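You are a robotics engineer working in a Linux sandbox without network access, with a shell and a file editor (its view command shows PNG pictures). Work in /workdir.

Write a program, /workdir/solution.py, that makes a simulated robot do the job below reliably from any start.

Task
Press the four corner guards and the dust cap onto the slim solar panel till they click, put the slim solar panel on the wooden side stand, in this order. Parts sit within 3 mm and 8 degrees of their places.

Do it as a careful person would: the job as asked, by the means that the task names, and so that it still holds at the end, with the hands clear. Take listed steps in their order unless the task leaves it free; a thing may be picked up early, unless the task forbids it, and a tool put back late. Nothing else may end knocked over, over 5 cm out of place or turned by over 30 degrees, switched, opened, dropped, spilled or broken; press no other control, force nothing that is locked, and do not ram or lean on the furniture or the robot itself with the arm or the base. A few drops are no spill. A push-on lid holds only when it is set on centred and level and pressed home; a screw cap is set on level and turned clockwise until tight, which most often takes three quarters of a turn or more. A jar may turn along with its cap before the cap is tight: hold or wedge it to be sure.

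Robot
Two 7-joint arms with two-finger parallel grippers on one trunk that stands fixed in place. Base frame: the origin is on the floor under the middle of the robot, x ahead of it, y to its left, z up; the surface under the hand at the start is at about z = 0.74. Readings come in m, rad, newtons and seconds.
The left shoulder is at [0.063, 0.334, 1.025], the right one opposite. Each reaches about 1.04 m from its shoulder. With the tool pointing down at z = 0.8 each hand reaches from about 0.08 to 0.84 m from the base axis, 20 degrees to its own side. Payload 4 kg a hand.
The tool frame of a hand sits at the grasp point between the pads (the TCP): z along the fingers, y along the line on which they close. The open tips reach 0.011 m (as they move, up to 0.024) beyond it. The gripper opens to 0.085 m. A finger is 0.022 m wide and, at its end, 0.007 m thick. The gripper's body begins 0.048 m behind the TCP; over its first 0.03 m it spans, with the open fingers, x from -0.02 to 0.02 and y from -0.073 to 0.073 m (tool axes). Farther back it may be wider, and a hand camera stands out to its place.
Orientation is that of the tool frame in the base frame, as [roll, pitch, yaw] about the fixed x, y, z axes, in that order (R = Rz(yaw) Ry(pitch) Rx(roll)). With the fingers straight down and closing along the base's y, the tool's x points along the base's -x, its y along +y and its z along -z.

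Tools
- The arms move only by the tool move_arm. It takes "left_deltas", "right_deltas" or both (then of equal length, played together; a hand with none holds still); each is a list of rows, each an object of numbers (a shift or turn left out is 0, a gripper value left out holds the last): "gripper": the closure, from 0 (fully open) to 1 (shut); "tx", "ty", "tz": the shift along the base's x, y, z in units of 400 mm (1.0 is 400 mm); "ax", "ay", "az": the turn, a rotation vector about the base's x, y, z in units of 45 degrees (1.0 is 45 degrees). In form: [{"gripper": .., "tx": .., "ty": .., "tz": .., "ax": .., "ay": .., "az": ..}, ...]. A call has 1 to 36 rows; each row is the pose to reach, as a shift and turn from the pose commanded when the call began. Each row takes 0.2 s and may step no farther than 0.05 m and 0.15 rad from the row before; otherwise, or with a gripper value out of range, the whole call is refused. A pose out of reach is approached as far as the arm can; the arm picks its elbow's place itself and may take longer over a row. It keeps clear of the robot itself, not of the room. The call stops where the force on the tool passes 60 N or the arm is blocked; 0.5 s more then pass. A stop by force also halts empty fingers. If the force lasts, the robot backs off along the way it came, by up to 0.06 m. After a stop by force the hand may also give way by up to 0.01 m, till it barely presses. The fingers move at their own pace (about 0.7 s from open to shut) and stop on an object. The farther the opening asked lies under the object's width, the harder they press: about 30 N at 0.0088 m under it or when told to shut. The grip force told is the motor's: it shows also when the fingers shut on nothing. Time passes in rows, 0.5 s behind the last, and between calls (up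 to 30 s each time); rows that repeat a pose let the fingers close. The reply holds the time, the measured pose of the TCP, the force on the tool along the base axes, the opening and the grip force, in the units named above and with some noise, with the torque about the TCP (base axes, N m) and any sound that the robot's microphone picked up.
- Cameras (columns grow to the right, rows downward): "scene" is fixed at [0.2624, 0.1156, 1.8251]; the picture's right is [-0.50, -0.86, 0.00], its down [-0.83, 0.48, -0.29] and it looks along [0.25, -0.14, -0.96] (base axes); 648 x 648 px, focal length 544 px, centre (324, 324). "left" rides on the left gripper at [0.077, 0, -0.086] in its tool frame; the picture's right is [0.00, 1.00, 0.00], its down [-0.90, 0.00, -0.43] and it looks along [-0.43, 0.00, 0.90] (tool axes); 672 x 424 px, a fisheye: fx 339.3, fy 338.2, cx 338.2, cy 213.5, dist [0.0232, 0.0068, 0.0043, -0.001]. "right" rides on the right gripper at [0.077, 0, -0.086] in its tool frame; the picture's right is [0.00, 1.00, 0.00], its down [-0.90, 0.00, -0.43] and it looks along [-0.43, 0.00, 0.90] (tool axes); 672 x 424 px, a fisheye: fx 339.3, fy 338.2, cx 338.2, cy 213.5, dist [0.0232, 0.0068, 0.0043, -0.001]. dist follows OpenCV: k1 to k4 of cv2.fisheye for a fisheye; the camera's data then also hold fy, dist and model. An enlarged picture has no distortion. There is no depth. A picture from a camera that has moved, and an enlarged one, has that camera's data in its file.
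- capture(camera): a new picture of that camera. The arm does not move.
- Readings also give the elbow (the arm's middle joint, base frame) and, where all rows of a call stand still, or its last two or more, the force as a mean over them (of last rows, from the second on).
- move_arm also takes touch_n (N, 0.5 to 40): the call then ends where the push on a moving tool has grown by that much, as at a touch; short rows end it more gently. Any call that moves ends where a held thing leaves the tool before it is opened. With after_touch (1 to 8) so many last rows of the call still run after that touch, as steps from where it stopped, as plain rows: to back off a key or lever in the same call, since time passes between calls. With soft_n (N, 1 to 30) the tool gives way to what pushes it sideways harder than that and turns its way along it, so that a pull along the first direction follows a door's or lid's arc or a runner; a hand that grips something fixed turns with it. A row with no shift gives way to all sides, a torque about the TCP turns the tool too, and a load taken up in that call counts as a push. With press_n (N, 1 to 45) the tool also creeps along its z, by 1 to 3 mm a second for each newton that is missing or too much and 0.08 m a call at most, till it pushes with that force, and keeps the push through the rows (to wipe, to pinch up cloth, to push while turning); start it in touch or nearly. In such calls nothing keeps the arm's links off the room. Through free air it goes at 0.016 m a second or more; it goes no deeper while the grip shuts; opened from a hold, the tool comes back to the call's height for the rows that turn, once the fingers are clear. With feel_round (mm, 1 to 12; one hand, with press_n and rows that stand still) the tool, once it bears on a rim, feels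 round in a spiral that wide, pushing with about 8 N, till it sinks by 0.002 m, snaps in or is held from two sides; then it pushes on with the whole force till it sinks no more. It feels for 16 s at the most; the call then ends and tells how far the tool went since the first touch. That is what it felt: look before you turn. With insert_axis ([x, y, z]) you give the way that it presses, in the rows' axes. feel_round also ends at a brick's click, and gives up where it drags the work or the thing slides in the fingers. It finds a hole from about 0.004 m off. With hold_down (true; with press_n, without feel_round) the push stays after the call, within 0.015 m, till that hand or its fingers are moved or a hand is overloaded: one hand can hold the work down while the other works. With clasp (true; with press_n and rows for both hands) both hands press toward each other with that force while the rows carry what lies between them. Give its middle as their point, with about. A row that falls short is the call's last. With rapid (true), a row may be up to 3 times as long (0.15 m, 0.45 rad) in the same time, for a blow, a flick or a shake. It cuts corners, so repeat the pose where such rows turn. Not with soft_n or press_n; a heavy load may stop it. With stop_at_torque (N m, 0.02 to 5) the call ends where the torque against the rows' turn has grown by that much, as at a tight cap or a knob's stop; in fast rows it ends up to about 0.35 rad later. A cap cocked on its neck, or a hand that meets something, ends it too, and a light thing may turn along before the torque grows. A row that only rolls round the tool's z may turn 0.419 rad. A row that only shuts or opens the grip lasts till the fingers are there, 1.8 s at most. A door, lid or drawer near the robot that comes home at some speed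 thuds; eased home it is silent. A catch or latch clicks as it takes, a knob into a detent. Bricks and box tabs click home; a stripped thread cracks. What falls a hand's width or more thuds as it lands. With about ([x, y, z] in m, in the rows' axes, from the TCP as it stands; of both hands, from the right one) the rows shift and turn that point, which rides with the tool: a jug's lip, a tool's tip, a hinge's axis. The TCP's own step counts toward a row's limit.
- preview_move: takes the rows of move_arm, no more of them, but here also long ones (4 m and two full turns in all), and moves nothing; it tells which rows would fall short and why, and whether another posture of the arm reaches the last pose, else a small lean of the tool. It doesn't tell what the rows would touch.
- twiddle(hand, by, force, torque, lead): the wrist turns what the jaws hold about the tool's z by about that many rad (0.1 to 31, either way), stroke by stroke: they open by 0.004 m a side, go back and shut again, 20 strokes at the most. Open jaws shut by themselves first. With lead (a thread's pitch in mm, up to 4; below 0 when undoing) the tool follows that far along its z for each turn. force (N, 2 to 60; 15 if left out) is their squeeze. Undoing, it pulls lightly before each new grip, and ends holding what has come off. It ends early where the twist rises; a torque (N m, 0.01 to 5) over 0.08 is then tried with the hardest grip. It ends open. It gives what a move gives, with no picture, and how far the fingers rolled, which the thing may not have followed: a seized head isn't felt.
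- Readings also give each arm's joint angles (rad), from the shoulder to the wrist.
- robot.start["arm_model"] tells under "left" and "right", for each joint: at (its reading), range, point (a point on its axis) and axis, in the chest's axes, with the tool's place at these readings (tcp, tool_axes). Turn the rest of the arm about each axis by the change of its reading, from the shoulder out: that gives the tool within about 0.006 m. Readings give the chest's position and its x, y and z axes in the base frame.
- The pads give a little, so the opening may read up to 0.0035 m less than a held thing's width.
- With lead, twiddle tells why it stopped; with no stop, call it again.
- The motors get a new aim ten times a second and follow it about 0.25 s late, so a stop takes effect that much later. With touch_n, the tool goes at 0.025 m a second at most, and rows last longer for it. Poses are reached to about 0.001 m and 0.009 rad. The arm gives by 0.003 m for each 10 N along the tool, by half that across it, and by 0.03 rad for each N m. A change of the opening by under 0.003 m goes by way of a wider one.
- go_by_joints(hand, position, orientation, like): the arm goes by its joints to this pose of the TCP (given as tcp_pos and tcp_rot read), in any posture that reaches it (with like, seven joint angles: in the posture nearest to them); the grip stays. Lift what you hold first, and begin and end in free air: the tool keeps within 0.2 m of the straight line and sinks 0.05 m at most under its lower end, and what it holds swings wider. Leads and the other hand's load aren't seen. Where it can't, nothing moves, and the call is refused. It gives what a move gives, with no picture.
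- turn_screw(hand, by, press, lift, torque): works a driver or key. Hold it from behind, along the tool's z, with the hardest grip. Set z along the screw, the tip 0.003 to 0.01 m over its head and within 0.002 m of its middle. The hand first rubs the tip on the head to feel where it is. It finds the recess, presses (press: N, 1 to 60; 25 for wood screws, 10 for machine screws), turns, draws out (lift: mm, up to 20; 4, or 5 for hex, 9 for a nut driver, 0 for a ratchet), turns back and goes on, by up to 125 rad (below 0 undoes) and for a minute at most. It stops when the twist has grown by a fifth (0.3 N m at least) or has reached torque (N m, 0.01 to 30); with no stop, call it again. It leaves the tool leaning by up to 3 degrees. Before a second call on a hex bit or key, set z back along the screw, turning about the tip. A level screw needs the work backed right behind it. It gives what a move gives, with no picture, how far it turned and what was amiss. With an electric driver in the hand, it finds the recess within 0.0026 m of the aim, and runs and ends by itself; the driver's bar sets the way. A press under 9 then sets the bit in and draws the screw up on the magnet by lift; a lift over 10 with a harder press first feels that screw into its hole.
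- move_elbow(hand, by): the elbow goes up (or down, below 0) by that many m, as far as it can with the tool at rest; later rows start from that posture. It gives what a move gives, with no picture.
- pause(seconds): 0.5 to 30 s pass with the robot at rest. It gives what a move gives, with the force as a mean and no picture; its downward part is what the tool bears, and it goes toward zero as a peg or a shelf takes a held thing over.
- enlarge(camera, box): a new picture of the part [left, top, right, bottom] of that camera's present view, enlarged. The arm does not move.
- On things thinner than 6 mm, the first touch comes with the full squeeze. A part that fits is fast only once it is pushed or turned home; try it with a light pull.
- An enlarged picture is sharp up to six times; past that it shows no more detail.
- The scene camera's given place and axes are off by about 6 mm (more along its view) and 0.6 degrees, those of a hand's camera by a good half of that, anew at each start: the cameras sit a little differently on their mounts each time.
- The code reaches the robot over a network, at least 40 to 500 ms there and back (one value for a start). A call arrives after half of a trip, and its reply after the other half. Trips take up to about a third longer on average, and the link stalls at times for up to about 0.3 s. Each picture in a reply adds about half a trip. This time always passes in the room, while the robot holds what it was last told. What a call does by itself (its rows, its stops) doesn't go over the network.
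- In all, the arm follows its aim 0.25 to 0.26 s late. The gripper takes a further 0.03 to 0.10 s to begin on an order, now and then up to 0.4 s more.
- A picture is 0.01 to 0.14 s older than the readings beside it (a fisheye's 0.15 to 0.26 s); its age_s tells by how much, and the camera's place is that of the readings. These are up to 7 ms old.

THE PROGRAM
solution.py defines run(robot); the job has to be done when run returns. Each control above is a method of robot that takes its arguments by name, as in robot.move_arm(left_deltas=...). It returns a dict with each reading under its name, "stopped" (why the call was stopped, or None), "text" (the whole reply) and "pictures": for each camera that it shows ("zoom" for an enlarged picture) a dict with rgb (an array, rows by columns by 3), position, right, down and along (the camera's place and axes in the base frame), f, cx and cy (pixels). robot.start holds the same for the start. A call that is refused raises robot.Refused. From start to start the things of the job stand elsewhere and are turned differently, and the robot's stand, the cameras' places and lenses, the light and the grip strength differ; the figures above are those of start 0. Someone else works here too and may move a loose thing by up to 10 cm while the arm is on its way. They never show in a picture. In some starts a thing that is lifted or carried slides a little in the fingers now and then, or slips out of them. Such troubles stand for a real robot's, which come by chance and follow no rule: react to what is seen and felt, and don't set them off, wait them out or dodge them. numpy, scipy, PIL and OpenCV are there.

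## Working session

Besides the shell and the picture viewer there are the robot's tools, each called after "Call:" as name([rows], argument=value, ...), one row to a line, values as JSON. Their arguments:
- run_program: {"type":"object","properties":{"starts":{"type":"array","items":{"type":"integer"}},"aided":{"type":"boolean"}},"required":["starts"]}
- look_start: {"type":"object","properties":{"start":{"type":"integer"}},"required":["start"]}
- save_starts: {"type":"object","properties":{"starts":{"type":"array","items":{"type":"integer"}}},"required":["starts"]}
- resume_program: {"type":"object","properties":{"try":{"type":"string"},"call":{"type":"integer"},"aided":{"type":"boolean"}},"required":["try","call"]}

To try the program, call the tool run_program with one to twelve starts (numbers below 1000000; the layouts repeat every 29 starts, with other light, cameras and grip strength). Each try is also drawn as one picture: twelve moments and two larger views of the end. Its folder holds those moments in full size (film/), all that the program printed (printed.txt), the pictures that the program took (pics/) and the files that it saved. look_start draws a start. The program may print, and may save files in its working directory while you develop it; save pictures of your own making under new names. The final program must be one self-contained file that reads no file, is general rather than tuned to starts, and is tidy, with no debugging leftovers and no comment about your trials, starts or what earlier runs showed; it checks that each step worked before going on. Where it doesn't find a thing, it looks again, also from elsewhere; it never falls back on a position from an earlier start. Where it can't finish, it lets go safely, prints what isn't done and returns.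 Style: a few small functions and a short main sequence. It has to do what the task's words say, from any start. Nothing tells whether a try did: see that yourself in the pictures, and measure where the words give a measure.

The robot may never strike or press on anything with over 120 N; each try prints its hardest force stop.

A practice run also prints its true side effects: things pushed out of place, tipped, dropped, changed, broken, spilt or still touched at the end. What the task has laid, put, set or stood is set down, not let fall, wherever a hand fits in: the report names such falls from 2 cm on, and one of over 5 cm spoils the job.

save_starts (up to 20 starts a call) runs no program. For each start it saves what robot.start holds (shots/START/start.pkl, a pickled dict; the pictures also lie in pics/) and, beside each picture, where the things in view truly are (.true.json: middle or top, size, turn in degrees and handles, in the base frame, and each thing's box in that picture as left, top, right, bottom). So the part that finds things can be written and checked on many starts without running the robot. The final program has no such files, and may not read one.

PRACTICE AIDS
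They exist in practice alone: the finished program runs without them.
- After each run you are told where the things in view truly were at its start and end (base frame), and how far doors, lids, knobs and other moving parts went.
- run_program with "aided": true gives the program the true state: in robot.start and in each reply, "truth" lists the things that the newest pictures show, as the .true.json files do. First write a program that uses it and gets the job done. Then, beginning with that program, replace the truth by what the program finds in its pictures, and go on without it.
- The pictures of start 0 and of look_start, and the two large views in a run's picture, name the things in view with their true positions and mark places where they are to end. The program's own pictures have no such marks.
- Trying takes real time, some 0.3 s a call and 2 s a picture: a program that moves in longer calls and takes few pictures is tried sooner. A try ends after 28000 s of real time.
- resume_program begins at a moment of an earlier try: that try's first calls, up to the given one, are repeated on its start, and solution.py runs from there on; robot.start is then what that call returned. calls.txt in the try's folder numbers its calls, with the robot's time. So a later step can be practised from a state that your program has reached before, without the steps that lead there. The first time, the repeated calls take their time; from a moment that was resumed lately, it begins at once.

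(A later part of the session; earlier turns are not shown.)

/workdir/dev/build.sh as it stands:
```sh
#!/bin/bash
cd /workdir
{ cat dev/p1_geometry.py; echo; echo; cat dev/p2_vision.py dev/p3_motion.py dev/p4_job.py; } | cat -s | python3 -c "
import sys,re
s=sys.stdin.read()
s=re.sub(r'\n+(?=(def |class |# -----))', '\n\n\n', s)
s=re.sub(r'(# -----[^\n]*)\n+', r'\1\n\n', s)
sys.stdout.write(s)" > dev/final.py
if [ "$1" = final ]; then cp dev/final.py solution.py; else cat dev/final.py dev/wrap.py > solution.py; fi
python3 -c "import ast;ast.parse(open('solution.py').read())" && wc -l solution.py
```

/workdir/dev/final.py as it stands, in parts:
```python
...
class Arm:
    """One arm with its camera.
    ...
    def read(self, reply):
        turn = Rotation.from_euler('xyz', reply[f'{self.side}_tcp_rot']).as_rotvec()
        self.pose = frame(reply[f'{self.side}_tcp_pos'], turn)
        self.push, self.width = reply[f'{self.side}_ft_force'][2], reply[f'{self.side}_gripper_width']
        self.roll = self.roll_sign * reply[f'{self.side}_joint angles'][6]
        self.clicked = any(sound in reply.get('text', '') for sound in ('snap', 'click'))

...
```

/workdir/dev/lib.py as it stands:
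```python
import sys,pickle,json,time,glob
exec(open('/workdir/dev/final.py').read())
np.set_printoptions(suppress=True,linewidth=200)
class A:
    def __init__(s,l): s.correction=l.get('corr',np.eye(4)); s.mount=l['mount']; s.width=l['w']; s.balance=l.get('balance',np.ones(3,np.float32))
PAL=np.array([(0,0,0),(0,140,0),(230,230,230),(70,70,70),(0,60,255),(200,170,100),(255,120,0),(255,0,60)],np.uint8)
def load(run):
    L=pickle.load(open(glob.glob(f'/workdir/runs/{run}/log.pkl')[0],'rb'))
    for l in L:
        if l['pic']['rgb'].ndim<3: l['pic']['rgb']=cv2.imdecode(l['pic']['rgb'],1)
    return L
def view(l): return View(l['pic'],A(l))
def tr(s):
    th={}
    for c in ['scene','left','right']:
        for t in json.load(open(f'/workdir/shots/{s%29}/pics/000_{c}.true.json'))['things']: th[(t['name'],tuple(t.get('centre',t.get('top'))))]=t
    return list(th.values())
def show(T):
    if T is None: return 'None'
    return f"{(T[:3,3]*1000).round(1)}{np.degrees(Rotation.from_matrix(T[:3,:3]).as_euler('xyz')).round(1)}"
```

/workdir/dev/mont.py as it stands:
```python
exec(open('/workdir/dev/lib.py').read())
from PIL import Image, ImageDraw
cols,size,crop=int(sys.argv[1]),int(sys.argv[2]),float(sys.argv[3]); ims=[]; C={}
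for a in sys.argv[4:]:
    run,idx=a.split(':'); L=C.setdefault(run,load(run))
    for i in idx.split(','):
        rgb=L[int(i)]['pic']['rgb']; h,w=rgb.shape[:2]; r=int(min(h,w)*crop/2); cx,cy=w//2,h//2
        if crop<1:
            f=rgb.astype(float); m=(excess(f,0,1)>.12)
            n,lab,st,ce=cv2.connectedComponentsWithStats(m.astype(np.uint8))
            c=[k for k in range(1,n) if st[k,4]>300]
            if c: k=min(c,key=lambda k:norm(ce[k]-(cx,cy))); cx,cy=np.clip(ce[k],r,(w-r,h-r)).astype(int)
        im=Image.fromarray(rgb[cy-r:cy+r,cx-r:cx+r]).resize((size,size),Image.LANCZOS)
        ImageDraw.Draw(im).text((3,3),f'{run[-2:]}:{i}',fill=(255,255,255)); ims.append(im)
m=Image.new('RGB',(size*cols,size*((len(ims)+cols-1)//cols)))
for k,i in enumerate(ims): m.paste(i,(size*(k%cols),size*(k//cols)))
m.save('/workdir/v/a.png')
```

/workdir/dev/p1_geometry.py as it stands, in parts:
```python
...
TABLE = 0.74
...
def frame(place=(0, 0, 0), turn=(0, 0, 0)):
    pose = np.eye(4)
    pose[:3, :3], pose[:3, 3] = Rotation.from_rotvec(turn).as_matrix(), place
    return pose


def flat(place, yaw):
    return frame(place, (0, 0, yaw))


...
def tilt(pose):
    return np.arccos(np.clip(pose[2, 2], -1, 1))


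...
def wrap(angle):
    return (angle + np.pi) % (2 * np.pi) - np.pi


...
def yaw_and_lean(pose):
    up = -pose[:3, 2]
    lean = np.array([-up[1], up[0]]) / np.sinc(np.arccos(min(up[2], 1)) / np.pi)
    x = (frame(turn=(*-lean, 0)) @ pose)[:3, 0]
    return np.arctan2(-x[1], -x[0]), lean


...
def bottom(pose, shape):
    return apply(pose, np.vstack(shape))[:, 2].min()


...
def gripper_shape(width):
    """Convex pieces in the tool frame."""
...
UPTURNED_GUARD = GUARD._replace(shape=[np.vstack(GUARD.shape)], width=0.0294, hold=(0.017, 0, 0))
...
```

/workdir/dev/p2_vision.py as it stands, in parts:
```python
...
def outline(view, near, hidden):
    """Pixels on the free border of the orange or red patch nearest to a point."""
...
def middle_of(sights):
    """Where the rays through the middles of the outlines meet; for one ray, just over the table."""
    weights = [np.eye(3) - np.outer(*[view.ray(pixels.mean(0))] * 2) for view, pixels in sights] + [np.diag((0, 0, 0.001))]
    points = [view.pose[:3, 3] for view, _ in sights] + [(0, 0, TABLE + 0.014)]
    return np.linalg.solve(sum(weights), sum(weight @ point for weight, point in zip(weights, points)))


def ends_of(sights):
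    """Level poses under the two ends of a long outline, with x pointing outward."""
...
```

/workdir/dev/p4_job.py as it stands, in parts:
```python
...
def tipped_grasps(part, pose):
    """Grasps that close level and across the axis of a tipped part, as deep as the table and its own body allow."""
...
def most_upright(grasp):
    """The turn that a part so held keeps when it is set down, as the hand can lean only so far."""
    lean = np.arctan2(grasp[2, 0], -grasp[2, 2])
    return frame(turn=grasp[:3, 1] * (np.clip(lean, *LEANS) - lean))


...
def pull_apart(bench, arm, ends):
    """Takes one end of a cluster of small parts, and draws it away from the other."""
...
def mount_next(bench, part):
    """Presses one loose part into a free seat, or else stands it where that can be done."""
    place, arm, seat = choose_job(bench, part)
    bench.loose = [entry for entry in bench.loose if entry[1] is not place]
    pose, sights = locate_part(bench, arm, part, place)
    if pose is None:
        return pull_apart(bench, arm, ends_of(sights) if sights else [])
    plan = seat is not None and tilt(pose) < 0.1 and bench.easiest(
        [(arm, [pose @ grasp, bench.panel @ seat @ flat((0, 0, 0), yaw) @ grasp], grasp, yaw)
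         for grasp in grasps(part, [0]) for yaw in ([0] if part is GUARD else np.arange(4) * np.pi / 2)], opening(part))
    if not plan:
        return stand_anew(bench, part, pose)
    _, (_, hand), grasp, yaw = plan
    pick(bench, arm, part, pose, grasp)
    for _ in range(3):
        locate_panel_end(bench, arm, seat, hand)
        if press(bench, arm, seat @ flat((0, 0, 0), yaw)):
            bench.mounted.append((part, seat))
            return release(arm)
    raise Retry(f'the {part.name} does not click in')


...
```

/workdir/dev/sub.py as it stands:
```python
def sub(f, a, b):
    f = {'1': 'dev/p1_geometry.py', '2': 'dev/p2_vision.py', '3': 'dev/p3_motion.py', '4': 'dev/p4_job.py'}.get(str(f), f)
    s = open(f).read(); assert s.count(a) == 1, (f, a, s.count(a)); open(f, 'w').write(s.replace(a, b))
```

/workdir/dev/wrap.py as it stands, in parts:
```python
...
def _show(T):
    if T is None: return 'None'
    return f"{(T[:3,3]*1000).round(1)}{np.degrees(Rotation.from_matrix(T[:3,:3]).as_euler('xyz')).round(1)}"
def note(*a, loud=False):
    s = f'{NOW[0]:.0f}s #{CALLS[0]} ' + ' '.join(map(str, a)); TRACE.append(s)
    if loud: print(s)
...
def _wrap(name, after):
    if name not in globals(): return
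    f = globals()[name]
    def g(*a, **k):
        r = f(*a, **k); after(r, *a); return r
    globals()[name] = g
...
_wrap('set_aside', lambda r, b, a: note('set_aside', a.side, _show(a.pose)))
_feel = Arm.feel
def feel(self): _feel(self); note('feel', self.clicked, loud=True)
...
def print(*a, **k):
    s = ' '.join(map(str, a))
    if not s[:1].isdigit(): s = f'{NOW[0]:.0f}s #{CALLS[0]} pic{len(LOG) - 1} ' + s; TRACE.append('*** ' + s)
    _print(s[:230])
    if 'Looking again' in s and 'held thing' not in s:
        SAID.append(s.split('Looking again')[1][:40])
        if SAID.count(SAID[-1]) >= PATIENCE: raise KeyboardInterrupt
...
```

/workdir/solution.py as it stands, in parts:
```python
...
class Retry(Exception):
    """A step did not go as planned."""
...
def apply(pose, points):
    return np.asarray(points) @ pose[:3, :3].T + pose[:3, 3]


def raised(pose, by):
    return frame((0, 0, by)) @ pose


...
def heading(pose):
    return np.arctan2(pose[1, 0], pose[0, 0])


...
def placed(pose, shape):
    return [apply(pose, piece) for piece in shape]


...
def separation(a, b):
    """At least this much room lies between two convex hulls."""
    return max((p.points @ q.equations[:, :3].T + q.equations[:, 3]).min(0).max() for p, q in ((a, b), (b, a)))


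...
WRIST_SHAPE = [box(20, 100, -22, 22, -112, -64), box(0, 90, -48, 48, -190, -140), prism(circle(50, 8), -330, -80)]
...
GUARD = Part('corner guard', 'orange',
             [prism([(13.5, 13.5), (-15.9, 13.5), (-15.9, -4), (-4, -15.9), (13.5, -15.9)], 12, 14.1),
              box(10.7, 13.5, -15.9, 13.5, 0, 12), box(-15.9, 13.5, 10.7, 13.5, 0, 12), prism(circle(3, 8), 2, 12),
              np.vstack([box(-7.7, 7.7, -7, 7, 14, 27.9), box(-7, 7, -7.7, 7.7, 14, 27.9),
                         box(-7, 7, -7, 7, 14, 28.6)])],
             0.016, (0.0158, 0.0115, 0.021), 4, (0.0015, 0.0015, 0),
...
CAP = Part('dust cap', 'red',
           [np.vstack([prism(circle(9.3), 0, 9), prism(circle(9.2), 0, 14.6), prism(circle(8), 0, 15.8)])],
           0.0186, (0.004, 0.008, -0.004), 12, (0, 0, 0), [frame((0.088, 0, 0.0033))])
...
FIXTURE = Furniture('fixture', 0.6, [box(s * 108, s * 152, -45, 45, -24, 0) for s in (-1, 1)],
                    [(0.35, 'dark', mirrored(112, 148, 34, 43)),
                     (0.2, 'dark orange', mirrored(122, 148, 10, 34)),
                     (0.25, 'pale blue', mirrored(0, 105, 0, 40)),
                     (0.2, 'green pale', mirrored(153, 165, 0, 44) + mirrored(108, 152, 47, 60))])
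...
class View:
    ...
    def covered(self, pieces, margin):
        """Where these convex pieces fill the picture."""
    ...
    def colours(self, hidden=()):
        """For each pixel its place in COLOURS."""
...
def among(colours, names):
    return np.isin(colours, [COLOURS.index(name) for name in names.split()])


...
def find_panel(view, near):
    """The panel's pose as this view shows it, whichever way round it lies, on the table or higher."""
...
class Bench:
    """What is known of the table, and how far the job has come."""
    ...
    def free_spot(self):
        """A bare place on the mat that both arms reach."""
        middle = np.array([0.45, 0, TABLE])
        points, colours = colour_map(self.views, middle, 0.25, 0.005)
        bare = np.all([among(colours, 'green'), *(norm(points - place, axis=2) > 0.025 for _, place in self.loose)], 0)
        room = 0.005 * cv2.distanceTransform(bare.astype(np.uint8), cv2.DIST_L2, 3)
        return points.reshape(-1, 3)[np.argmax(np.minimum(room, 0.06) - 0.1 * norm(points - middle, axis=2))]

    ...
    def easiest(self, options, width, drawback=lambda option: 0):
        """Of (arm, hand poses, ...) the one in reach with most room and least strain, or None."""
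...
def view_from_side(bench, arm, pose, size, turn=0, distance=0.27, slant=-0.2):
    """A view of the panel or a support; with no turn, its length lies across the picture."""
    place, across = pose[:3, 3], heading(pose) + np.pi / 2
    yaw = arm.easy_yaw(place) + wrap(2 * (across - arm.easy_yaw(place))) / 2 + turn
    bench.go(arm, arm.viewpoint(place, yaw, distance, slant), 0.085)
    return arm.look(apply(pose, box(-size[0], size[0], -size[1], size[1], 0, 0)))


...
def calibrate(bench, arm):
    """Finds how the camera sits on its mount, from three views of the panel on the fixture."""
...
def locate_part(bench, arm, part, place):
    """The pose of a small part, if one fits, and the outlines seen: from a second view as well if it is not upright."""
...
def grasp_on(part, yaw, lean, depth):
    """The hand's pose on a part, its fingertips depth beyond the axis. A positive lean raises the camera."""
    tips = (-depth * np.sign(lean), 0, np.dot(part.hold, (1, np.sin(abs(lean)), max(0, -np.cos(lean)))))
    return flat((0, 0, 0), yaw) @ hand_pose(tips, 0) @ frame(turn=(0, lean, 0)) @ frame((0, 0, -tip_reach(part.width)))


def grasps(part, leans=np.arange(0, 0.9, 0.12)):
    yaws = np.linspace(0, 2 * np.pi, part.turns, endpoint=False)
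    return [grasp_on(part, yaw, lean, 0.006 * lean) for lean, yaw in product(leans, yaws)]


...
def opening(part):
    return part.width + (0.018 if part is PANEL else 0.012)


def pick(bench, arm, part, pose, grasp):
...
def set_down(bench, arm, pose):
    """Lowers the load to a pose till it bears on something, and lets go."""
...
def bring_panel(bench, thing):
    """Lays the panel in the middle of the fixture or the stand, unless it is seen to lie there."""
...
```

```bash
cd /workdir && python3 - <<'E'
exec(open('dev/sub.py').read())
sub(4, '''    if pose is None:
        return pull_apart(bench, arm, ends_of(sights) if sights else [])
''', '''    if not sights:
        return
    if pose is None:
        return pull_apart(bench, arm, ends_of(sights))
''')
sub('dev/wrap.py', "_feel = Arm.feel", "_wrap('pull_apart', lambda r, b, a, e: note('pull_apart', a.side, _show(e[0]), _show(e[1]), loud=True))\n_feel = Arm.feel")
E
dev/build.sh; cat > dev/t27.py <<'E'
exec(open('/workdir/dev/lib.py').read())
L=load('023_start66')
for i,j in ((22,23),(33,34),(41,42)):
    s=[(view(L[k]),outline(view(L[k]),np.array([.471,.212,.754]),L[k]['parts'][:1])) for k in (i,j)]
    print(middle_of(s),[show(e) for e in ends_of(s)])
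pose=flat((.483,.215,TABLE+.0286),.3)@frame(turn=(np.pi,0,0))
for g in tipped_grasps(UPTURNED_GUARD,pose): print(show(g), round(np.degrees(tilt(most_upright(g)))), (yaw_and_lean(pose@g)[1]).round(2), round(bottom(pose@g,gripper_shape(.0294))*1000,1))
E
python3 dev/t27.py
```

```text
1155 solution.py
[0.47472497 0.2133286  0.75883462] ['[454.2 207.9 744.8][   0.     0.  -165.6]', '[491.3 217.4 744.8][ 0.   0.  14.4]']
[0.47270038 0.21020457 0.75136849] ['[451.9 207.  740. ][   0.     0.  -169.9]', '[492.2 214.2 740. ][ 0.   0.  10.1]']
[0.47323882 0.21210994 0.7540596 ] ['[452.8 207.  740.1][   0.     0.  -165.6]', '[491.6 216.9 740.1][ 0.   0.  14.4]']
[ 6. -0. -3.][  0.  31. 180.] 115 [-0.16  0.52] 745.9
[ 9.8 -0.  -0.2][  0.   42.5 180. ] 103 [-0.22  0.71] 744.2
[12.9 -0.   3.3][  0.   53.9 180. ] 92 [-0.28  0.9 ] 742.7
[15.2 -0.   7.3][  0.   65.4 180. ] 80 [-0.34  1.09] 741.6
[ 9.8  0.  -0.2][  0.  -42.5   0. ] 80 [-0.22  0.71] 744.2
[ 6.  0. -3.][  0. -31.   0.] 92 [-0.16  0.52] 745.9
[ 0.  6. -3.][  0.  31. -90.] 115 [0.52 0.16] 745.9
[ 0.   9.8 -0.2][  0.   42.5 -90. ] 103 [0.71 0.22] 744.2
[ 0.  12.9  3.3][  0.   53.9 -90. ] 92 [0.9  0.28] 742.7
[ 0.  15.2  7.3][ -0.   65.4 -90. ] 80 [1.09 0.34] 741.6
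[ 0.   9.8 -0.2][  0.  -42.5  90. ] 80 [0.71 0.22] 744.2
[ 0.  6. -3.][  0. -31.  90.] 92 [0.52 0.16] 745.9
[-6.  0. -3.][ 0. 31. -0.] 115 [ 0.16 -0.52] 745.9
[-9.8  0.  -0.2][ 0.  42.5 -0. ] 103 [ 0.22 -0.71] 744.2
[-12.9   0.    3.3][ 0.  53.9 -0. ] 92 [ 0.28 -0.9 ] 742.7
[-15.2   0.    7.3][ 0.  65.4 -0. ] 80 [ 0.34 -1.09] 741.6
[-9.8  0.  -0.2][  0.  -42.5 180. ] 80 [ 0.22 -0.71] 744.2
[-6.  0. -3.][  0. -31. 180.] 92 [ 0.16 -0.52] 745.9
[-0. -6. -3.][ 0. 31. 90.] 115 [-0.52 -0.16] 745.9
[-0.  -9.8 -0.2][ 0.  42.5 90. ] 103 [-0.71 -0.22] 744.2
[ -0.  -12.9   3.3][-0.  53.9 90. ] 92 [-0.9  -0.28] 742.7
[ -0.  -15.2   7.3][ 0.  65.4 90. ] 80 [-1.09 -0.34] 741.6
[-0.  -9.8 -0.2][  0.  -42.5 -90. ] 80 [-0.71 -0.22] 744.2
[-0. -6. -3.][  0. -31. -90.] 92 [-0.52 -0.16] 745.9
```

Call:
run_program(starts=[66])

```text
start 66: the program ran to its end; ended at 355 s after 230 calls; force stops 0; side effects: none; picture: runs/024_start66/film.png
truly, at the start (base frame, m): corner guard middle [0.683, 0.251, 0.754], turned -68.0 degrees; corner guard middle [0.457, 0.206, 0.754], turned 18.0 degrees; corner guard middle [0.523, 0.239, 0.754], turned 164.0 degrees; corner guard middle [0.474, 0.101, 0.754], turned 94.0 degrees; dust cap middle [0.472, 0.042, 0.748], turned -75.0 degrees; slim solar panel middle [0.608, -0.002, 0.777], turned -90.0 degrees; wooden side stand top [0.568, -0.347, 0.764], turned -90.0 degrees; leaflet middle [0.854, -0.074, 0.873], turned -72.0 degrees; black plug middle [0.704, 0.544, 0.746], turned -90.0 degrees
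truly, at the end (base frame, m): corner guard middle [0.552, -0.219, 0.784], turned 90.0 degrees; corner guard middle [0.552, -0.477, 0.784], turned 179.0 degrees; corner guard middle [0.587, -0.219, 0.784], turned 0.0 degrees; corner guard middle [0.587, -0.477, 0.784], turned -90.0 degrees; dust cap middle [0.57, -0.436, 0.791], turned -83.0 degrees; slim solar panel middle [0.57, -0.348, 0.777], turned -90.0 degrees; wooden side stand top [0.568, -0.347, 0.764], turned -90.0 degrees; spring plunger middle [0.468, -0.597, 0.773], turned -90.0 degrees; spring plunger middle [0.518, -0.597, 0.773], turned -90.0 degrees; spring plunger middle [0.568, -0.597, 0.773], turned -90.0 degrees; plunger holder middle [0.568, -0.597, 0.748], turned -90.0 degrees; spring plunger middle [0.618, -0.597, 0.773], turned -90.0 degrees; spring plunger middle [0.668, -0.597, 0.773], turned -90.0 degrees; union nut middle [0.453, -0.746, 0.747], turned 90.0 degrees; black plug middle [0.704, 0.544, 0.746], turned -90.0 degrees
189s #124 pic21 Looking again: the right arm stopped short: stopped in row 2 (right hand): the held thing left the tool; the commanded pose is now the measured one.
350s #227 pic37 Done: all five parts have clicked in, and the panel lies on the stand.
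```

```bash
cd /workdir && python3 - <<'E'
import pickle
s=pickle.load(open('shots/8/start.pkl','rb'))
m=s['arm_model']
import numpy as np, json
def plain(o):
    if isinstance(o,dict): return {k:plain(v) for k,v in o.items()}
    return np.asarray(o).tolist()
open('dev/resume.py','w').write(f'''

# ======== resume harness
_run2 = run
def run(robot):
    class R:
        Refused = robot.Refused
        def __getattr__(s, n): return getattr(robot, n)
    r = R()
    pics = {{c: robot.capture(camera=c)['pictures'][c] for c in ('left', 'right')}}
    r.start = dict(robot.pause(seconds=0.5)); r.start['pictures'] = pics
    r.start['arm_model'] = robot.start.get('arm_model') or {plain(m)!r}
    _run2(r)
_survey2 = Bench.survey
def survey(self, attempt):
    _survey2(self, attempt)
    if attempt == 0:
        for part, place in list(self.loose):
            for seat in part.seats:
                if norm((self.panel @ seat)[:2, 3] - place[:2]) < 0.04: note('near a seat', place, loud=True)
        view = view_from_side(self, self.arms[0], self.panel, (165, 50))
        self.panel = find_panel(view, self.panel)
        c = among(view.colours(), 'orange red')
        for part in (GUARD, CAP):
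            for seat in part.seats:
                if c[view.covered(placed(self.panel @ seat, part.shape), 0)].mean() > 0.7: self.mounted.append((part, seat))
        note('mounted', len(self.mounted), loud=True)
        _survey2(self, attempt)
Bench.survey = survey
''')
E
dev/build.sh && cat dev/resume.py >> solution.py
```

```text
1155 solution.py
```

Call:
resume_program(try="023_start66", call=70)

```text
start 66: the program ran to its end; ended at 668 s after 285 calls; force stops 0; side effects: none; picture: runs/025_start66/film.png
truly, at the start (base frame, m): corner guard middle [0.683, 0.251, 0.754], turned -68.0 degrees; corner guard middle [0.457, 0.206, 0.754], turned 18.0 degrees; corner guard middle [0.523, 0.239, 0.754], turned 164.0 degrees; corner guard middle [0.474, 0.101, 0.754], turned 94.0 degrees; dust cap middle [0.472, 0.042, 0.748], turned -75.0 degrees; slim solar panel middle [0.608, -0.002, 0.777], turned -90.0 degrees; wooden side stand top [0.568, -0.347, 0.764], turned -90.0 degrees; leaflet middle [0.854, -0.074, 0.873], turned -72.0 degrees; black plug middle [0.704, 0.544, 0.746], turned -90.0 degrees
truly, at the end (base frame, m): corner guard middle [0.551, -0.218, 0.784], turned 90.0 degrees; corner guard middle [0.551, -0.476, 0.784], turned 180.0 degrees; corner guard middle [0.587, -0.476, 0.784], turned -91.0 degrees; corner guard middle [0.587, -0.218, 0.784], turned 0.0 degrees; dust cap middle [0.569, -0.435, 0.791], turned -89.0 degrees; slim solar panel middle [0.569, -0.347, 0.777], turned -90.0 degrees; wooden side stand top [0.568, -0.347, 0.764], turned -90.0 degrees; spring plunger middle [0.468, -0.597, 0.773], turned -90.0 degrees; spring plunger middle [0.518, -0.597, 0.773], turned -90.0 degrees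; spring plunger middle [0.568, -0.597, 0.773], turned -90.0 degrees; plunger holder middle [0.568, -0.597, 0.748], turned -90.0 degrees; spring plunger middle [0.618, -0.597, 0.773], turned -90.0 degrees; spring plunger middle [0.668, -0.597, 0.773], turned -90.0 degrees; union nut middle [0.453, -0.746, 0.747], turned 90.0 degrees; black plug middle [0.704, 0.544, 0.746], turned -90.0 degrees
151s #10 near a seat [0.59626667 0.12642222 0.74      ]
151s #10 near a seat [0.59626667 0.12642222 0.74      ]
163s #13 mounted 1
284s #50 pull_apart left [492.8 221.1 740. ][ 0.   0.  20.5] [452.8 206.2 740. ][   0.     0.  -159.5]
318s #76 pic21 Looking again: no loose corner guard is in sight.
381s #104 pic29 Looking again: the left arm stopped short: stopped in row 1 (left hand): the held thing left the tool; the commanded pose is now the measured one.
663s #279 pic52 Done: all five parts have clicked in, and the panel lies on the stand.
```

```bash
cd /workdir && grep -v fit_panel runs/025_start66/trace.txt | grep -v ' pattern' | awk '$1+0>=225 && $1+0<=560 || /\*\*\*/' | grep -v 'mv . [0-9] .*F \[[-0-9., ]*\] w 0.08' | cut -c1-210 | grep -v '   mv' 
```

```text
228s #36   look 14 f 593
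228s #36 find_panel [613.6  -0.  781.3][  0.1  -0.2 -90.3]
232s #38   look 15 f 423
232s #38 find_panel [607.8  -6.4 781. ][ -0.5  -0.4 -90.2]
236s #40   look 16 f 590
236s #40 find_panel [601.4  -0.8 782. ][  0.1  -0.1 -90.3]
236s #40 correction [-5.4  0.5  1.2][ 0.2 -0.2 -0.2] [607.5  -0.3 780. ][  0.    0.  -90.2]
240s #42   look 17 f 896
240s #42 find_upright corner guard [476.  211.8 740. ][ 0.  0. 41.] 8.429 tilt 0 low 740.0
244s #44   look 18 f 1014
244s #44 find_tumbled corner guard [489.7 214.2 785.9][-130.2   -2.9  132.2] 4.318 tilt 130 low 761.7
284s #50 pull_apart left [492.8 221.1 740. ][ 0.   0.  20.5] [452.8 206.2 740. ][   0.     0.  -159.5]
288s #52   look 19 f 913
288s #52 find_upright corner guard [472.8 102.3 740. ][ 0.   0.  93.7] 0.189 tilt 0 low 740.0
298s #57 picked left corner guard [472.8 102.3 740. ][ 0.   0.  93.7] grasp [ 0.  -0.  39.9][180.   0.  -0.]
302s #59   look 20 f 703
304s #61   look 21 f 1362
304s #61  fit_part [-0.4  0.7  0.7] 0.466 167
316s #74 press corner guard True
*** 318s #76 pic21 Looking again: no loose corner guard is in sight.
331s #81   look 22 f 324
331s #82   look 23 f 324
347s #85   look 24 f 324
347s #86   look 25 f 324
347s #86 survey [('cor', [447.0, 213.0]), ('cor', [510.0, 225.0]), ('dus', [470.0, 43.0])]
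359s #89   look 26 f 308
361s #91   look 27 f 485
361s #91 find_panel [608.    1.8 780.3][ -0.3  -0.2 -90.1]
364s #93   look 28 f 804
364s #93 find_upright corner guard [509.2 224.7 740. ][  0.    0.  -67.5] 0.554 tilt 0 low 740.0
366s #95   look 29 f 919
366s #95 find_tumbled corner guard [510.7 225.8 768.6][-179.3    0.3   22.1] 0.095 tilt 179 low 739.9
375s #101 picked left corner guard [510.7 225.8 768.6][-179.3    0.3   22.1] grasp [ 9.8  0.  -0.2][  0.  -42.5   0. ]
*** 381s #104 pic29 Looking again: the left arm stopped short: stopped in row 1 (left hand): the held thing left the tool; the commanded pose is now the measured one.
402s #111   look 30 f 324
402s #112   look 31 f 324
418s #115   look 32 f 324
418s #116   look 33 f 324
418s #116 survey [('cor', [437.0, 111.0]), ('cor', [448.0, 213.0]), ('dus', [471.0, 44.0])]
430s #119   look 34 f 308
432s #121   look 35 f 488
432s #121 find_panel [608.    2.  779.7][ -0.3  -0.2 -90.1]
441s #124   look 36 f 967
441s #124 find_upright corner guard [448.9 211.4 740. ][ 0.   0.  11.4] 0.121 tilt 0 low 740.0
451s #130 picked right corner guard [448.9 211.4 740. ][ 0.   0.  11.4] grasp [ 0.   0.  39.9][180.   0.  90.]
457s #132   look 37 f 763
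459s #134   look 38 f 1394
459s #134  fit_part [0.8 0.7 3.7] 0.074 159
470s #148 press corner guard True
476s #152   look 39 f 1052
476s #152 find_upright corner guard [435.7 109.5 740. ][   0.     0.  -120.3] 1.689 tilt 0 low 740.0
478s #154   look 40 f 1130
478s #154 find_tumbled corner guard [442.9 121.9 760.2][120.    0.1 -28.8] 0.179 tilt 120 low 739.3
497s #164 picked left corner guard [442.9 121.9 760.2][120.    0.1 -28.8] grasp [-0.1 21.9 25. ][  0.  -65.4  90.2]
510s #170 set_aside left [447.5 -26.  831.7][179.9 -57.2  30.1]
519s #173   look 41 f 1096
519s #173 find_upright corner guard [450.5 -27.6 740. ][ 0.   0.  -8.3] 1.568 tilt 0 low 740.0
521s #175   look 42 f 1142
521s #175 find_tumbled corner guard [443.7 -31.4 742.3][ 35.9 -31.1 158.6] 0.193 tilt 46 low 739.5
535s #182 picked left corner guard [443.7 -31.4 742.3][ 35.9 -31.1 158.6] grasp [ 8.1  7.9 40.8][-180.   -45.8 -135.8]
550s #191 set_aside left [442.7 -19.9 834.2][ 180.   -45.7 -106. ]
558s #194   look 43 f 1085
558s #194 find_upright corner guard [440.7 -31.  740. ][ 0.  0. 30.] 0.094 tilt 0 low 740.0
*** 663s #279 pic52 Done: all five parts have clicked in, and the panel lies on the stand.
```

```bash
cd /workdir && grep -v fit_panel runs/025_start66/trace.txt | grep -v ' pattern' | awk '($1+0>=244 && $1+0<=285) || ($1+0>=366 && $1+0<=385) || ($1+0>=478 && $1+0<=551)' | cut -c1-200; python3 dev/mont.py 3 400 0.6 025_start66:28,29,39,40,41,42
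```

```text
244s #43    mv l 14 [506.  205.7 832.3] [179.8   0.3 -16. ] F [-0.4, -0.8, 1.1] w 0.0847 0.0 q [-0.1, 0.7, -0.7, 1.7, 0.5, 0.9, -0.5]  
244s #44   look 18 f 1014
244s #44 find_tumbled corner guard [489.7 214.2 785.9][-130.2   -2.9  132.2] 4.318 tilt 130 low 761.7
274s #45    mv l 7 [493.8 220.7 833.6] [-179.9    0.1   20.4] F [0.2, -0.3, -0.4] w 0.0599 0.1 q [-0.1, 0.7, -0.5, 1.8, 0.4, 0.8, -1.0]  
278s #46    mv l 14 [493.2 220.5 767.6] [-179.9    0.1   20.4] F [-0.1, -0.7, -1.1] w 0.0599 0.0 q [-0.0, 0.8, -0.4, 1.8, 0.5, 0.6, -1.0]  
279s #47    mv l 2 [493.1 220.3 767.5] [180.    0.1  20.4] F [-1.0, -0.6, -0.1] w 0.0297 31.9 q   
281s #48    mv l 8 [526.  233.  767.5] [-179.9    0.1   20.5] F [-0.2, 0.4, 0.4] w 0.0297 32.0 q [-0.1, 0.8, -0.4, 1.7, 0.5, 0.7, -1.0]  
282s #49    mv l 2 [525.9 232.7 767.5] [-179.9    0.1   20.4] F [-0.5, 0.4, -0.1] w 0.0395 0.1 q   
284s #50    mv l 5 [525.5 233.  832.5] [180.    0.1  20.4] F [-0.5, -0.1, -0.8] w 0.0395 0.0 q   
284s #50 pull_apart left [492.8 221.1 740. ][ 0.   0.  20.5] [452.8 206.2 740. ][   0.     0.  -159.5]
366s #94    mv l 4 [545.9 224.6 833.2] [179.9   0.1  32. ] F [0.1, -0.8, -0.3] w 0.0853 0.0 q   
366s #95   look 29 f 919
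366s #95 find_tumbled corner guard [510.7 225.8 768.6][-179.3    0.3   22.1] 0.095 tilt 179 low 739.9
369s #96    mv l 9 [534.3 233.8 834.7] [-179.3   42.9   22.5] F [-0.1, 0.1, -0.3] w 0.0417 0.0 q [-0.2, 1.3, -0.7, 0.8, 0.2, 1.8, -0.7]  
370s #97    mv l 3 [534.6 234.  784.6] [-179.3   43.    22.5] F [0.5, -0.8, 0.5] w 0.0417 0.1 q   
371s #98    mv l 1 [533.4 234.9 784.6] [-179.3   42.9   22.6] F [-0.1, -0.6, -0.3] w 0.0417 0.0 q   
372s #99    mv l 5 [519.4 229.1 768.7] [-179.2   43.    22.6] F [0.1, 0.7, -1.2] w 0.0417 0.1 q   
373s #100    mv l 2 [519.6 229.1 768.9] [-179.3   42.9   22.5] F [-0.4, 0.0, -0.5] w 0.0296 31.6 q   
375s #101    mv l 5 [520.  229.6 839.3] [-179.3   42.9   22.6] F [-0.4, 0.0, -0.4] w 0.0296 31.5 q   
375s #101 picked left corner guard [510.7 225.8 768.6][-179.3    0.3   22.1] grasp [ 9.8  0.  -0.2][  0.  -42.5   0. ]
379s #102    mv l 16 [433.8 -31.1 834.9] [-180.   -57.1   29.6] F [0.0, -0.6, 0.7] w 0.0296 32.2 q [1.2, 1.0, -0.1, 1.6, 1.1, 1.2, -2.6]  
380s #103    mv l 3 [434.3 -31.4 777.6] [-179.9  -57.2   29.7] F [0.5, 0.9, -0.9] w 0.0 23.6 q   
381s #104    mv l 1 [434.3 -31.1 777.7] [-179.9  -57.1   29.7] F [0.5, 0.0, 0.3] w 0.0 23.9 q  stopped in row 1 (left hand): the held thing left the tool; the commanded pose is now the measured one ['
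382s #105    mv l 2 [434.3 -31.1 777.6] [-179.9  -57.1   29.6] F [-0.6, 0.7, 0.6] w 0.01 0.0 q   
383s #106    mv l 4 [434.6 -31.  831.6] [-179.9  -57.    29.6] F [0.4, 0.5, 0.1] w 0.01 0.1 q   
385s #107    mv r 2 [ 421.4 -449.6 1080.5] [ 179.8    0.1 -114.3] F [0.1, 0.9, -0.6] w 0.0148 0.0 q   
478s #153    mv r 4 [467.1 141.2 833.1] [179.9   0.1   4.1] F [0.5, -0.1, 0.5] w 0.0854 0.1 q   
478s #154   look 40 f 1130
478s #154 find_tumbled corner guard [442.9 121.9 760.2][120.    0.1 -28.8] 0.179 tilt 120 low 739.3
482s #155    mv r 19 [ 422.4 -450.9 1080.9] [180.    0.2 -65.2] F [0.1, 0.7, 0.4] w 0.0854 0.1 q [-0.0, 0.2, 0.4, 1.6, -0.1, 1.4, -0.7]  
488s #156    mv l 25 [425.4  91.1 834.3] [ 179.9    5.3 -119.1] F [0.2, 0.0, 0.5] w 0.028 0.1 q [0.2, 0.7, -0.6, 1.8, 0.6, 0.9, 0.9]  
489s #157    mv l 3 [425.5  91.4 788. ] [ 179.7    5.3 -119.1] F [0.8, -0.5, 0.9] w 0.028 0.0 q   
490s #158    mv l 1 [426.8  91.  788.6] [ 179.9    5.3 -119.1] F [-0.3, 0.2, -0.7] w 0.028 0.0 q   
491s #159    mv l 1 [426.   92.5 788.2] [ 179.9    5.3 -119.1] F [0.3, -0.4, -0.4] w 0.028 0.0 q   
492s #160    mv l 1 [426.5  90.8 788.4] [ 179.9    5.3 -119.1] F [0.2, -0.3, -0.3] w 0.028 0.1 q   
492s #161    mv l 1 [426.1  92.5 789.4] [ 179.9    5.3 -119.1] F [0.7, 0.8, 0.0] w 0.028 0.0 q   
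494s #162    mv l 5 [426.8  93.7 767.4] [ 179.9    5.3 -119.1] F [-1.1, -0.5, 0.7] w 0.028 0.1 q   
495s #163    mv l 2 [426.9  93.8 767.6] [ 179.9    5.3 -119.1] F [-0.4, -0.3, 0.0] w 0.016 31.4 q   
497s #164    mv l 5 [427.3  93.2 837.8] [ 179.9    5.3 -119.1] F [0.6, 0.1, 0.8] w 0.016 31.8 q   
497s #164 picked left corner guard [442.9 121.9 760.2][120.    0.1 -28.8] grasp [-0.1 21.9 25. ][  0.  -65.4  90.2]
503s #165    mv l 28 [447.4 -25.7 855. ] [-179.8  -57.5   29.7] F [-0.3, -0.4, -0.5] w 0.016 32.5 q [1.5, 1.0, 0.5, 1.6, 0.8, 1.0, -2.3]  
504s #166    mv l 3 [447.  -24.7 799.5] [179.9 -57.3  30.1] F [-0.1, -0.5, -0.1] w 0.016 31.5 q   
505s #167    mv l 1 [447.  -26.  799.9] [179.9 -57.2  30.1] F [0.2, -0.1, -0.2] w 0.016 32.4 q   
508s #168    mv l 7 [446.9 -26.6 785.4] [179.9 -57.2  30.1] F [0.1, 0.4, 0.2] w 0.016 31.8 q [1.5, 1.1, 0.5, 1.6, 0.8, 0.9, -2.4] stopped in row 7 (left hand): the force on the tool changed by as much
509s #169    mv l 2 [446.9 -26.7 785.4] [179.9 -57.2  30.1] F [0.6, 0.0, 0.0] w 0.0261 0.0 q   
510s #170    mv l 4 [447.5 -26.  831.7] [179.9 -57.2  30.1] F [0.7, -0.5, -0.2] w 0.0261 0.0 q   
510s #170 set_aside left [447.5 -26.  831.7][179.9 -57.2  30.1]
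515s #171    mv l 22 [ 420.2  449.7 1080.6] [179.9   0.1 132.1] F [0.1, -0.5, 0.1] w 0.0261 0.1 q [0.5, 0.2, 1.0, 1.6, -0.2, 1.4, -1.7]  
519s #172    mv r 15 [407.    3.1 854.4] [-179.9    0.3   -6.8] F [0.1, -0.3, -0.1] w 0.04 0.1 q [0.7, 0.6, -0.1, 1.7, 0.1, 0.9, -0.9]  
519s #173   look 41 f 1096
519s #173 find_upright corner guard [450.5 -27.6 740. ][ 0.   0.  -8.3] 1.568 tilt 0 low 740.0
521s #174    mv r 4 [476.4  -4.8 833.2] [180.    0.2  -7.1] F [-1.7, -0.3, 0.3] w 0.0849 0.0 q   
521s #175   look 42 f 1142
521s #175 find_tumbled corner guard [443.7 -31.4 742.3][ 35.9 -31.1 158.6] 0.193 tilt 46 low 739.5
525s #176    mv r 15 [ 422.1 -451.3 1080.5] [179.9   0.2 -65. ] F [0.1, 0.2, -0.3] w 0.0849 0.2 q [-0.1, 0.2, 0.3, 1.6, -0.1, 1.4, -0.7]  
529s #177    mv l 16 [461.8 -20.3 832.6] [-180.     0.5   33. ] F [0.3, -0.7, -0.6] w 0.0279 0.1 q [0.9, 0.8, 0.3, 1.5, -0.3, 0.9, -1.1]  
530s #178    mv l 2 [462.  -20.3 800.9] [179.8   0.3  33. ] F [0.1, -0.1, -0.7] w 0.0279 0.0 q   
531s #179    mv l 1 [461.3 -19.8 800.6] [179.8   0.3  33. ] F [-1.3, -0.2, -0.1] w 0.0279 0.1 q   
532s #180    mv l 5 [462.  -19.4 778.7] [179.8   0.3  33. ] F [1.4, 0.6, 0.4] w 0.0279 0.0 q   
534s #181    mv l 2 [461.9 -19.4 778.9] [179.8   0.3  33. ] F [-0.3, -0.4, 0.4] w 0.0221 31.8 q   
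535s #182    mv l 5 [461.2 -20.1 850.8] [179.7   0.3  33. ] F [-0.2, -0.5, 0.6] w 0.0221 31.3 q   
535s #182 picked left corner guard [443.7 -31.4 742.3][ 35.9 -31.1 158.6] grasp [ 8.1  7.9 40.8][-180.   -45.8 -135.8]
541s #183    mv l 26 [442.7 -19.4 851.6] [ 179.8  -46.1 -105.8] F [0.6, 0.1, 0.3] w 0.0221 31.6 q [-0.2, 1.0, -0.9, 1.8, -0.2, 0.6, 1.6]  
542s #184    mv l 3 [442.7 -19.5 795.7] [ 179.8  -45.9 -105.8] F [0.9, 0.0, -0.1] w 0.0221 32.4 q   
543s #185    mv l 1 [443.  -18.4 795.6] [ 179.9  -45.8 -105.9] F [0.3, 0.3, 0.3] w 0.0221 31.5 q   
544s #186    mv l 1 [442.3 -19.5 794.6] [ 179.9  -45.8 -105.9] F [0.2, 0.4, 0.1] w 0.0221 31.5 q   
545s #187    mv l 1 [444.1 -18.8 794.7] [ 179.9  -45.8 -105.9] F [0.4, 0.1, -0.3] w 0.0221 31.7 q   
546s #188    mv l 1 [442.1 -19.8 795.2] [ 179.8  -45.8 -105.9] F [-0.3, 0.0, -0.5] w 0.0221 31.4 q   
548s #189    mv l 7 [443.2 -20.1 782. ] [-180.   -45.8 -105.9] F [-0.8, 0.2, 0.7] w 0.0221 32.1 q [-0.2, 1.1, -0.9, 1.8, -0.1, 0.4, 1.7] stopped in row 7 (left hand): the force on the tool changed by 
549s #190    mv l 2 [443.1 -20.1 782. ] [-180.   -45.8 -105.9] F [0.5, 0.0, -1.0] w 0.0322 0.0 q   
550s #191    mv l 4 [442.7 -19.9 834.2] [-180.   -45.7 -106. ] F [-0.5, -0.4, 0.3] w 0.0324 0.0 q   
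550s #191 set_aside left [442.7 -19.9 834.2][ 180.   -45.7 -106. ]
```

View /workdir/v/a.png

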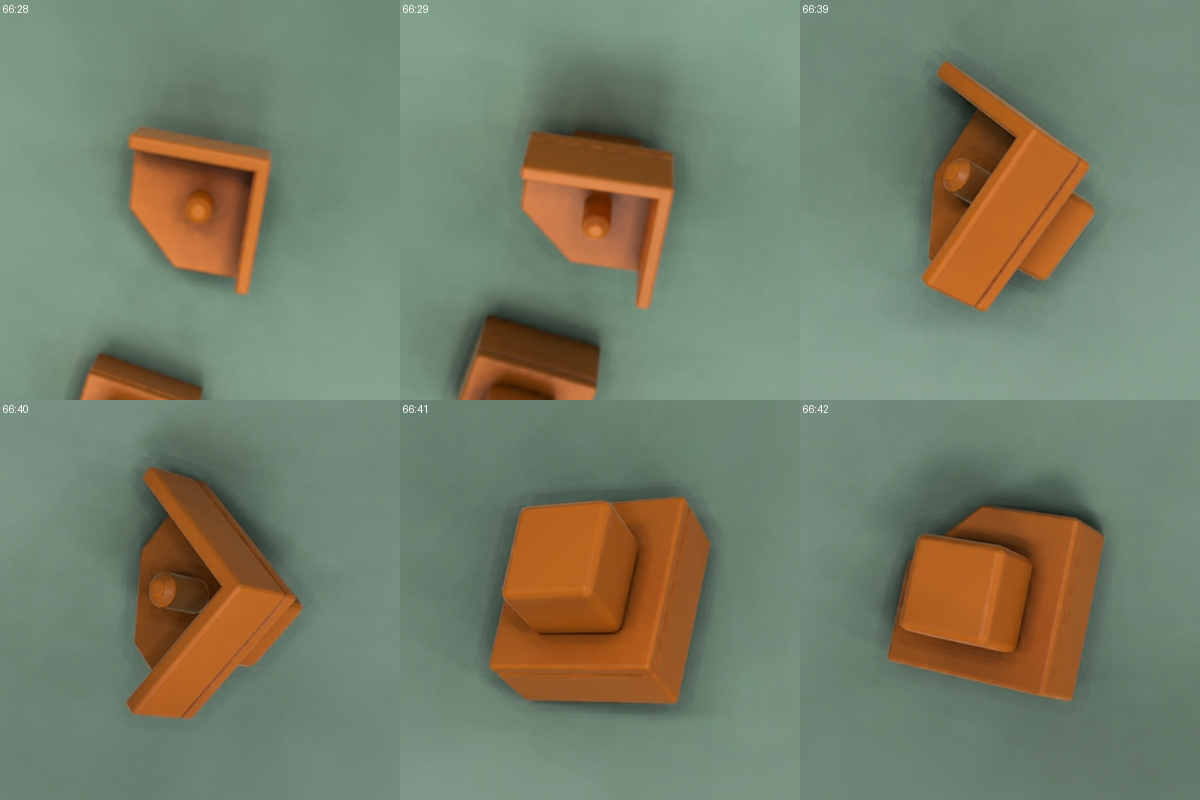

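```bash
cd /workdir && cat > dev/drop3.py <<'E'


# ======== practice harness: stands guards upside down and next to each other, then does the real job
RNG = np.random.default_rng(int(time.time()) % 1000)
_assemble, MESSED = assemble, []
_wrap('locate_part', lambda r, b, a, p, q: (r[0] is None or tilt(r[0]) > 0.1) and note('TILT', p.name, r[0] is not None and (round(np.degrees(tilt(r[0]))), (r[0][:3, 3] * 1000).round().tolist()), loud=True))
def turn_to(bench, pose, spot, angle, hold, leans, yaws=None):
    P = UPTURNED_GUARD._replace(hold=(hold, 0, 0))
    st = frame(turn=(0, angle, 0)); st = raised(st, -bottom(st, P.shape))
    def ok(h): 
        return bottom(h, gripper_shape(0.0294) + WRIST_SHAPE) > TABLE + 0.0015
    opts = []
    for lean, side, d, yaw in product(leans, (0, np.pi), (0.002,), yaws if yaws is not None else np.arange(12) * np.pi / 6):
        g = grasp_on(P, side, lean, d); goal = flat(spot, yaw) @ st
        if ok(pose @ g) and ok(goal @ g):
            opts += [(a, [pose @ g, goal @ g], g, goal) for a in bench.arms]
    plan = bench.easiest(opts, opening(P))
    if plan is None: note('no flip', len(opts), loud=True); return None
    pick(bench, plan[0], P, pose, plan[2]); set_down(bench, plan[0], plan[3])
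    return plan[0]
def take(bench, entry):
    bench.loose = [e for e in bench.loose if e is not entry]
    arm = min(bench.arms, key=lambda a: norm(a.shoulder - entry[1]))
    return arm, locate_part(bench, arm, entry[0], entry[1])[0]
def assemble(bench):
    if MESSED: return _assemble(bench)
    MESSED.append(1)
    bring_panel(bench, FIXTURE)
    for arm in bench.arms: calibrate(bench, arm)
    guards = sorted([e for e in bench.loose if e[0] is GUARD], key=lambda e: e[1][0])
    for entry in guards[:FLIPS]:
        arm, pose = take(bench, entry)
        spot = bench.free_spot()
        if not turn_to(bench, pose, spot, np.pi / 2, 0.011, np.r_[0.6, 0.7, 0.8, 0.9, 1, -0.6, -0.7, -0.8, -0.9, -1]): bench.loose.append(entry); continue
        arm, pose = take(bench, (GUARD, spot))
        if pose is not None and abs(tilt(pose) - np.pi / 2) < 0.1:
            turn_to(bench, pose, spot, np.pi, 0.015, np.r_[2.2, 2.3, 2.4, 2.5, 2.6, -2.2, -2.3, -2.4, -2.5, -2.6])
        bench.loose.append((GUARD, spot))
    rest = guards[FLIPS:] + [e for e in bench.loose if e[0] is CAP]
    if PAIR:
        a, b = (rest[0], rest[1]) if PAIR == 1 else (rest[0], rest[-1])
        arm, target = take(bench, a)
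        arm, pose = take(bench, b)
        way = RNG.uniform(0, 6.3)
        for d in np.arange(0.02, 0.05, 0.0005):
            goal = flat(target[:3, 3] + d * np.array([np.cos(way), np.sin(way), 0]), heading(pose))
            if separation(ConvexHull(apply(goal, np.vstack(b[0].shape))), ConvexHull(apply(target, np.vstack(GUARD.shape)))) > 0.0008: break
        bench.loose.append((GUARD, target[:3, 3]))
        plan = bench.easiest([(m, [pose @ g, goal @ g], g) for g in grasps(b[0], [0, 0.24]) for m in bench.arms], opening(b[0]))
        pick(bench, plan[0], b[0], pose, plan[2]); set_down(bench, plan[0], goal)
    raise Retry('harness is done')
E
python3 - <<'E'
import re,glob,numpy as np
e=[]
for f in glob.glob('/workdir/runs/02[0-4]*/trace.txt')+glob.glob('/workdir/runs/01[89]*/trace.txt'):
    for l in open(f):
        m=re.search(r'find_upright (\w+).*\] ([\d.]+) tilt',l)
        if m: e.append((m[1],float(m[2])))
for k in ('corner','dust'):
    v=np.sort([x for n,x in e if n==k]); print(k,len(v),np.percentile(v[v<.45],[50,90,99]).round(2),v[(v>.27)&(v<1.5)])
E
dev/build.sh; cat dev/drop3.py >> solution.py; echo "FLIPS, PAIR = 2, 1" >> solution.py
```

```text
corner 159 [0.13 0.21 0.3 ] [0.292 0.3   0.398 1.205 1.261 1.3   1.417 1.444 1.447]
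dust 95 [0.14 0.17 0.26] [0.312 0.752 0.754 0.761 0.767 0.83  0.835 0.838 0.846 0.849 0.872 0.879
 0.894 0.905 0.909 0.911 0.93  0.943 0.949 0.99  0.998]
1155 solution.py
```

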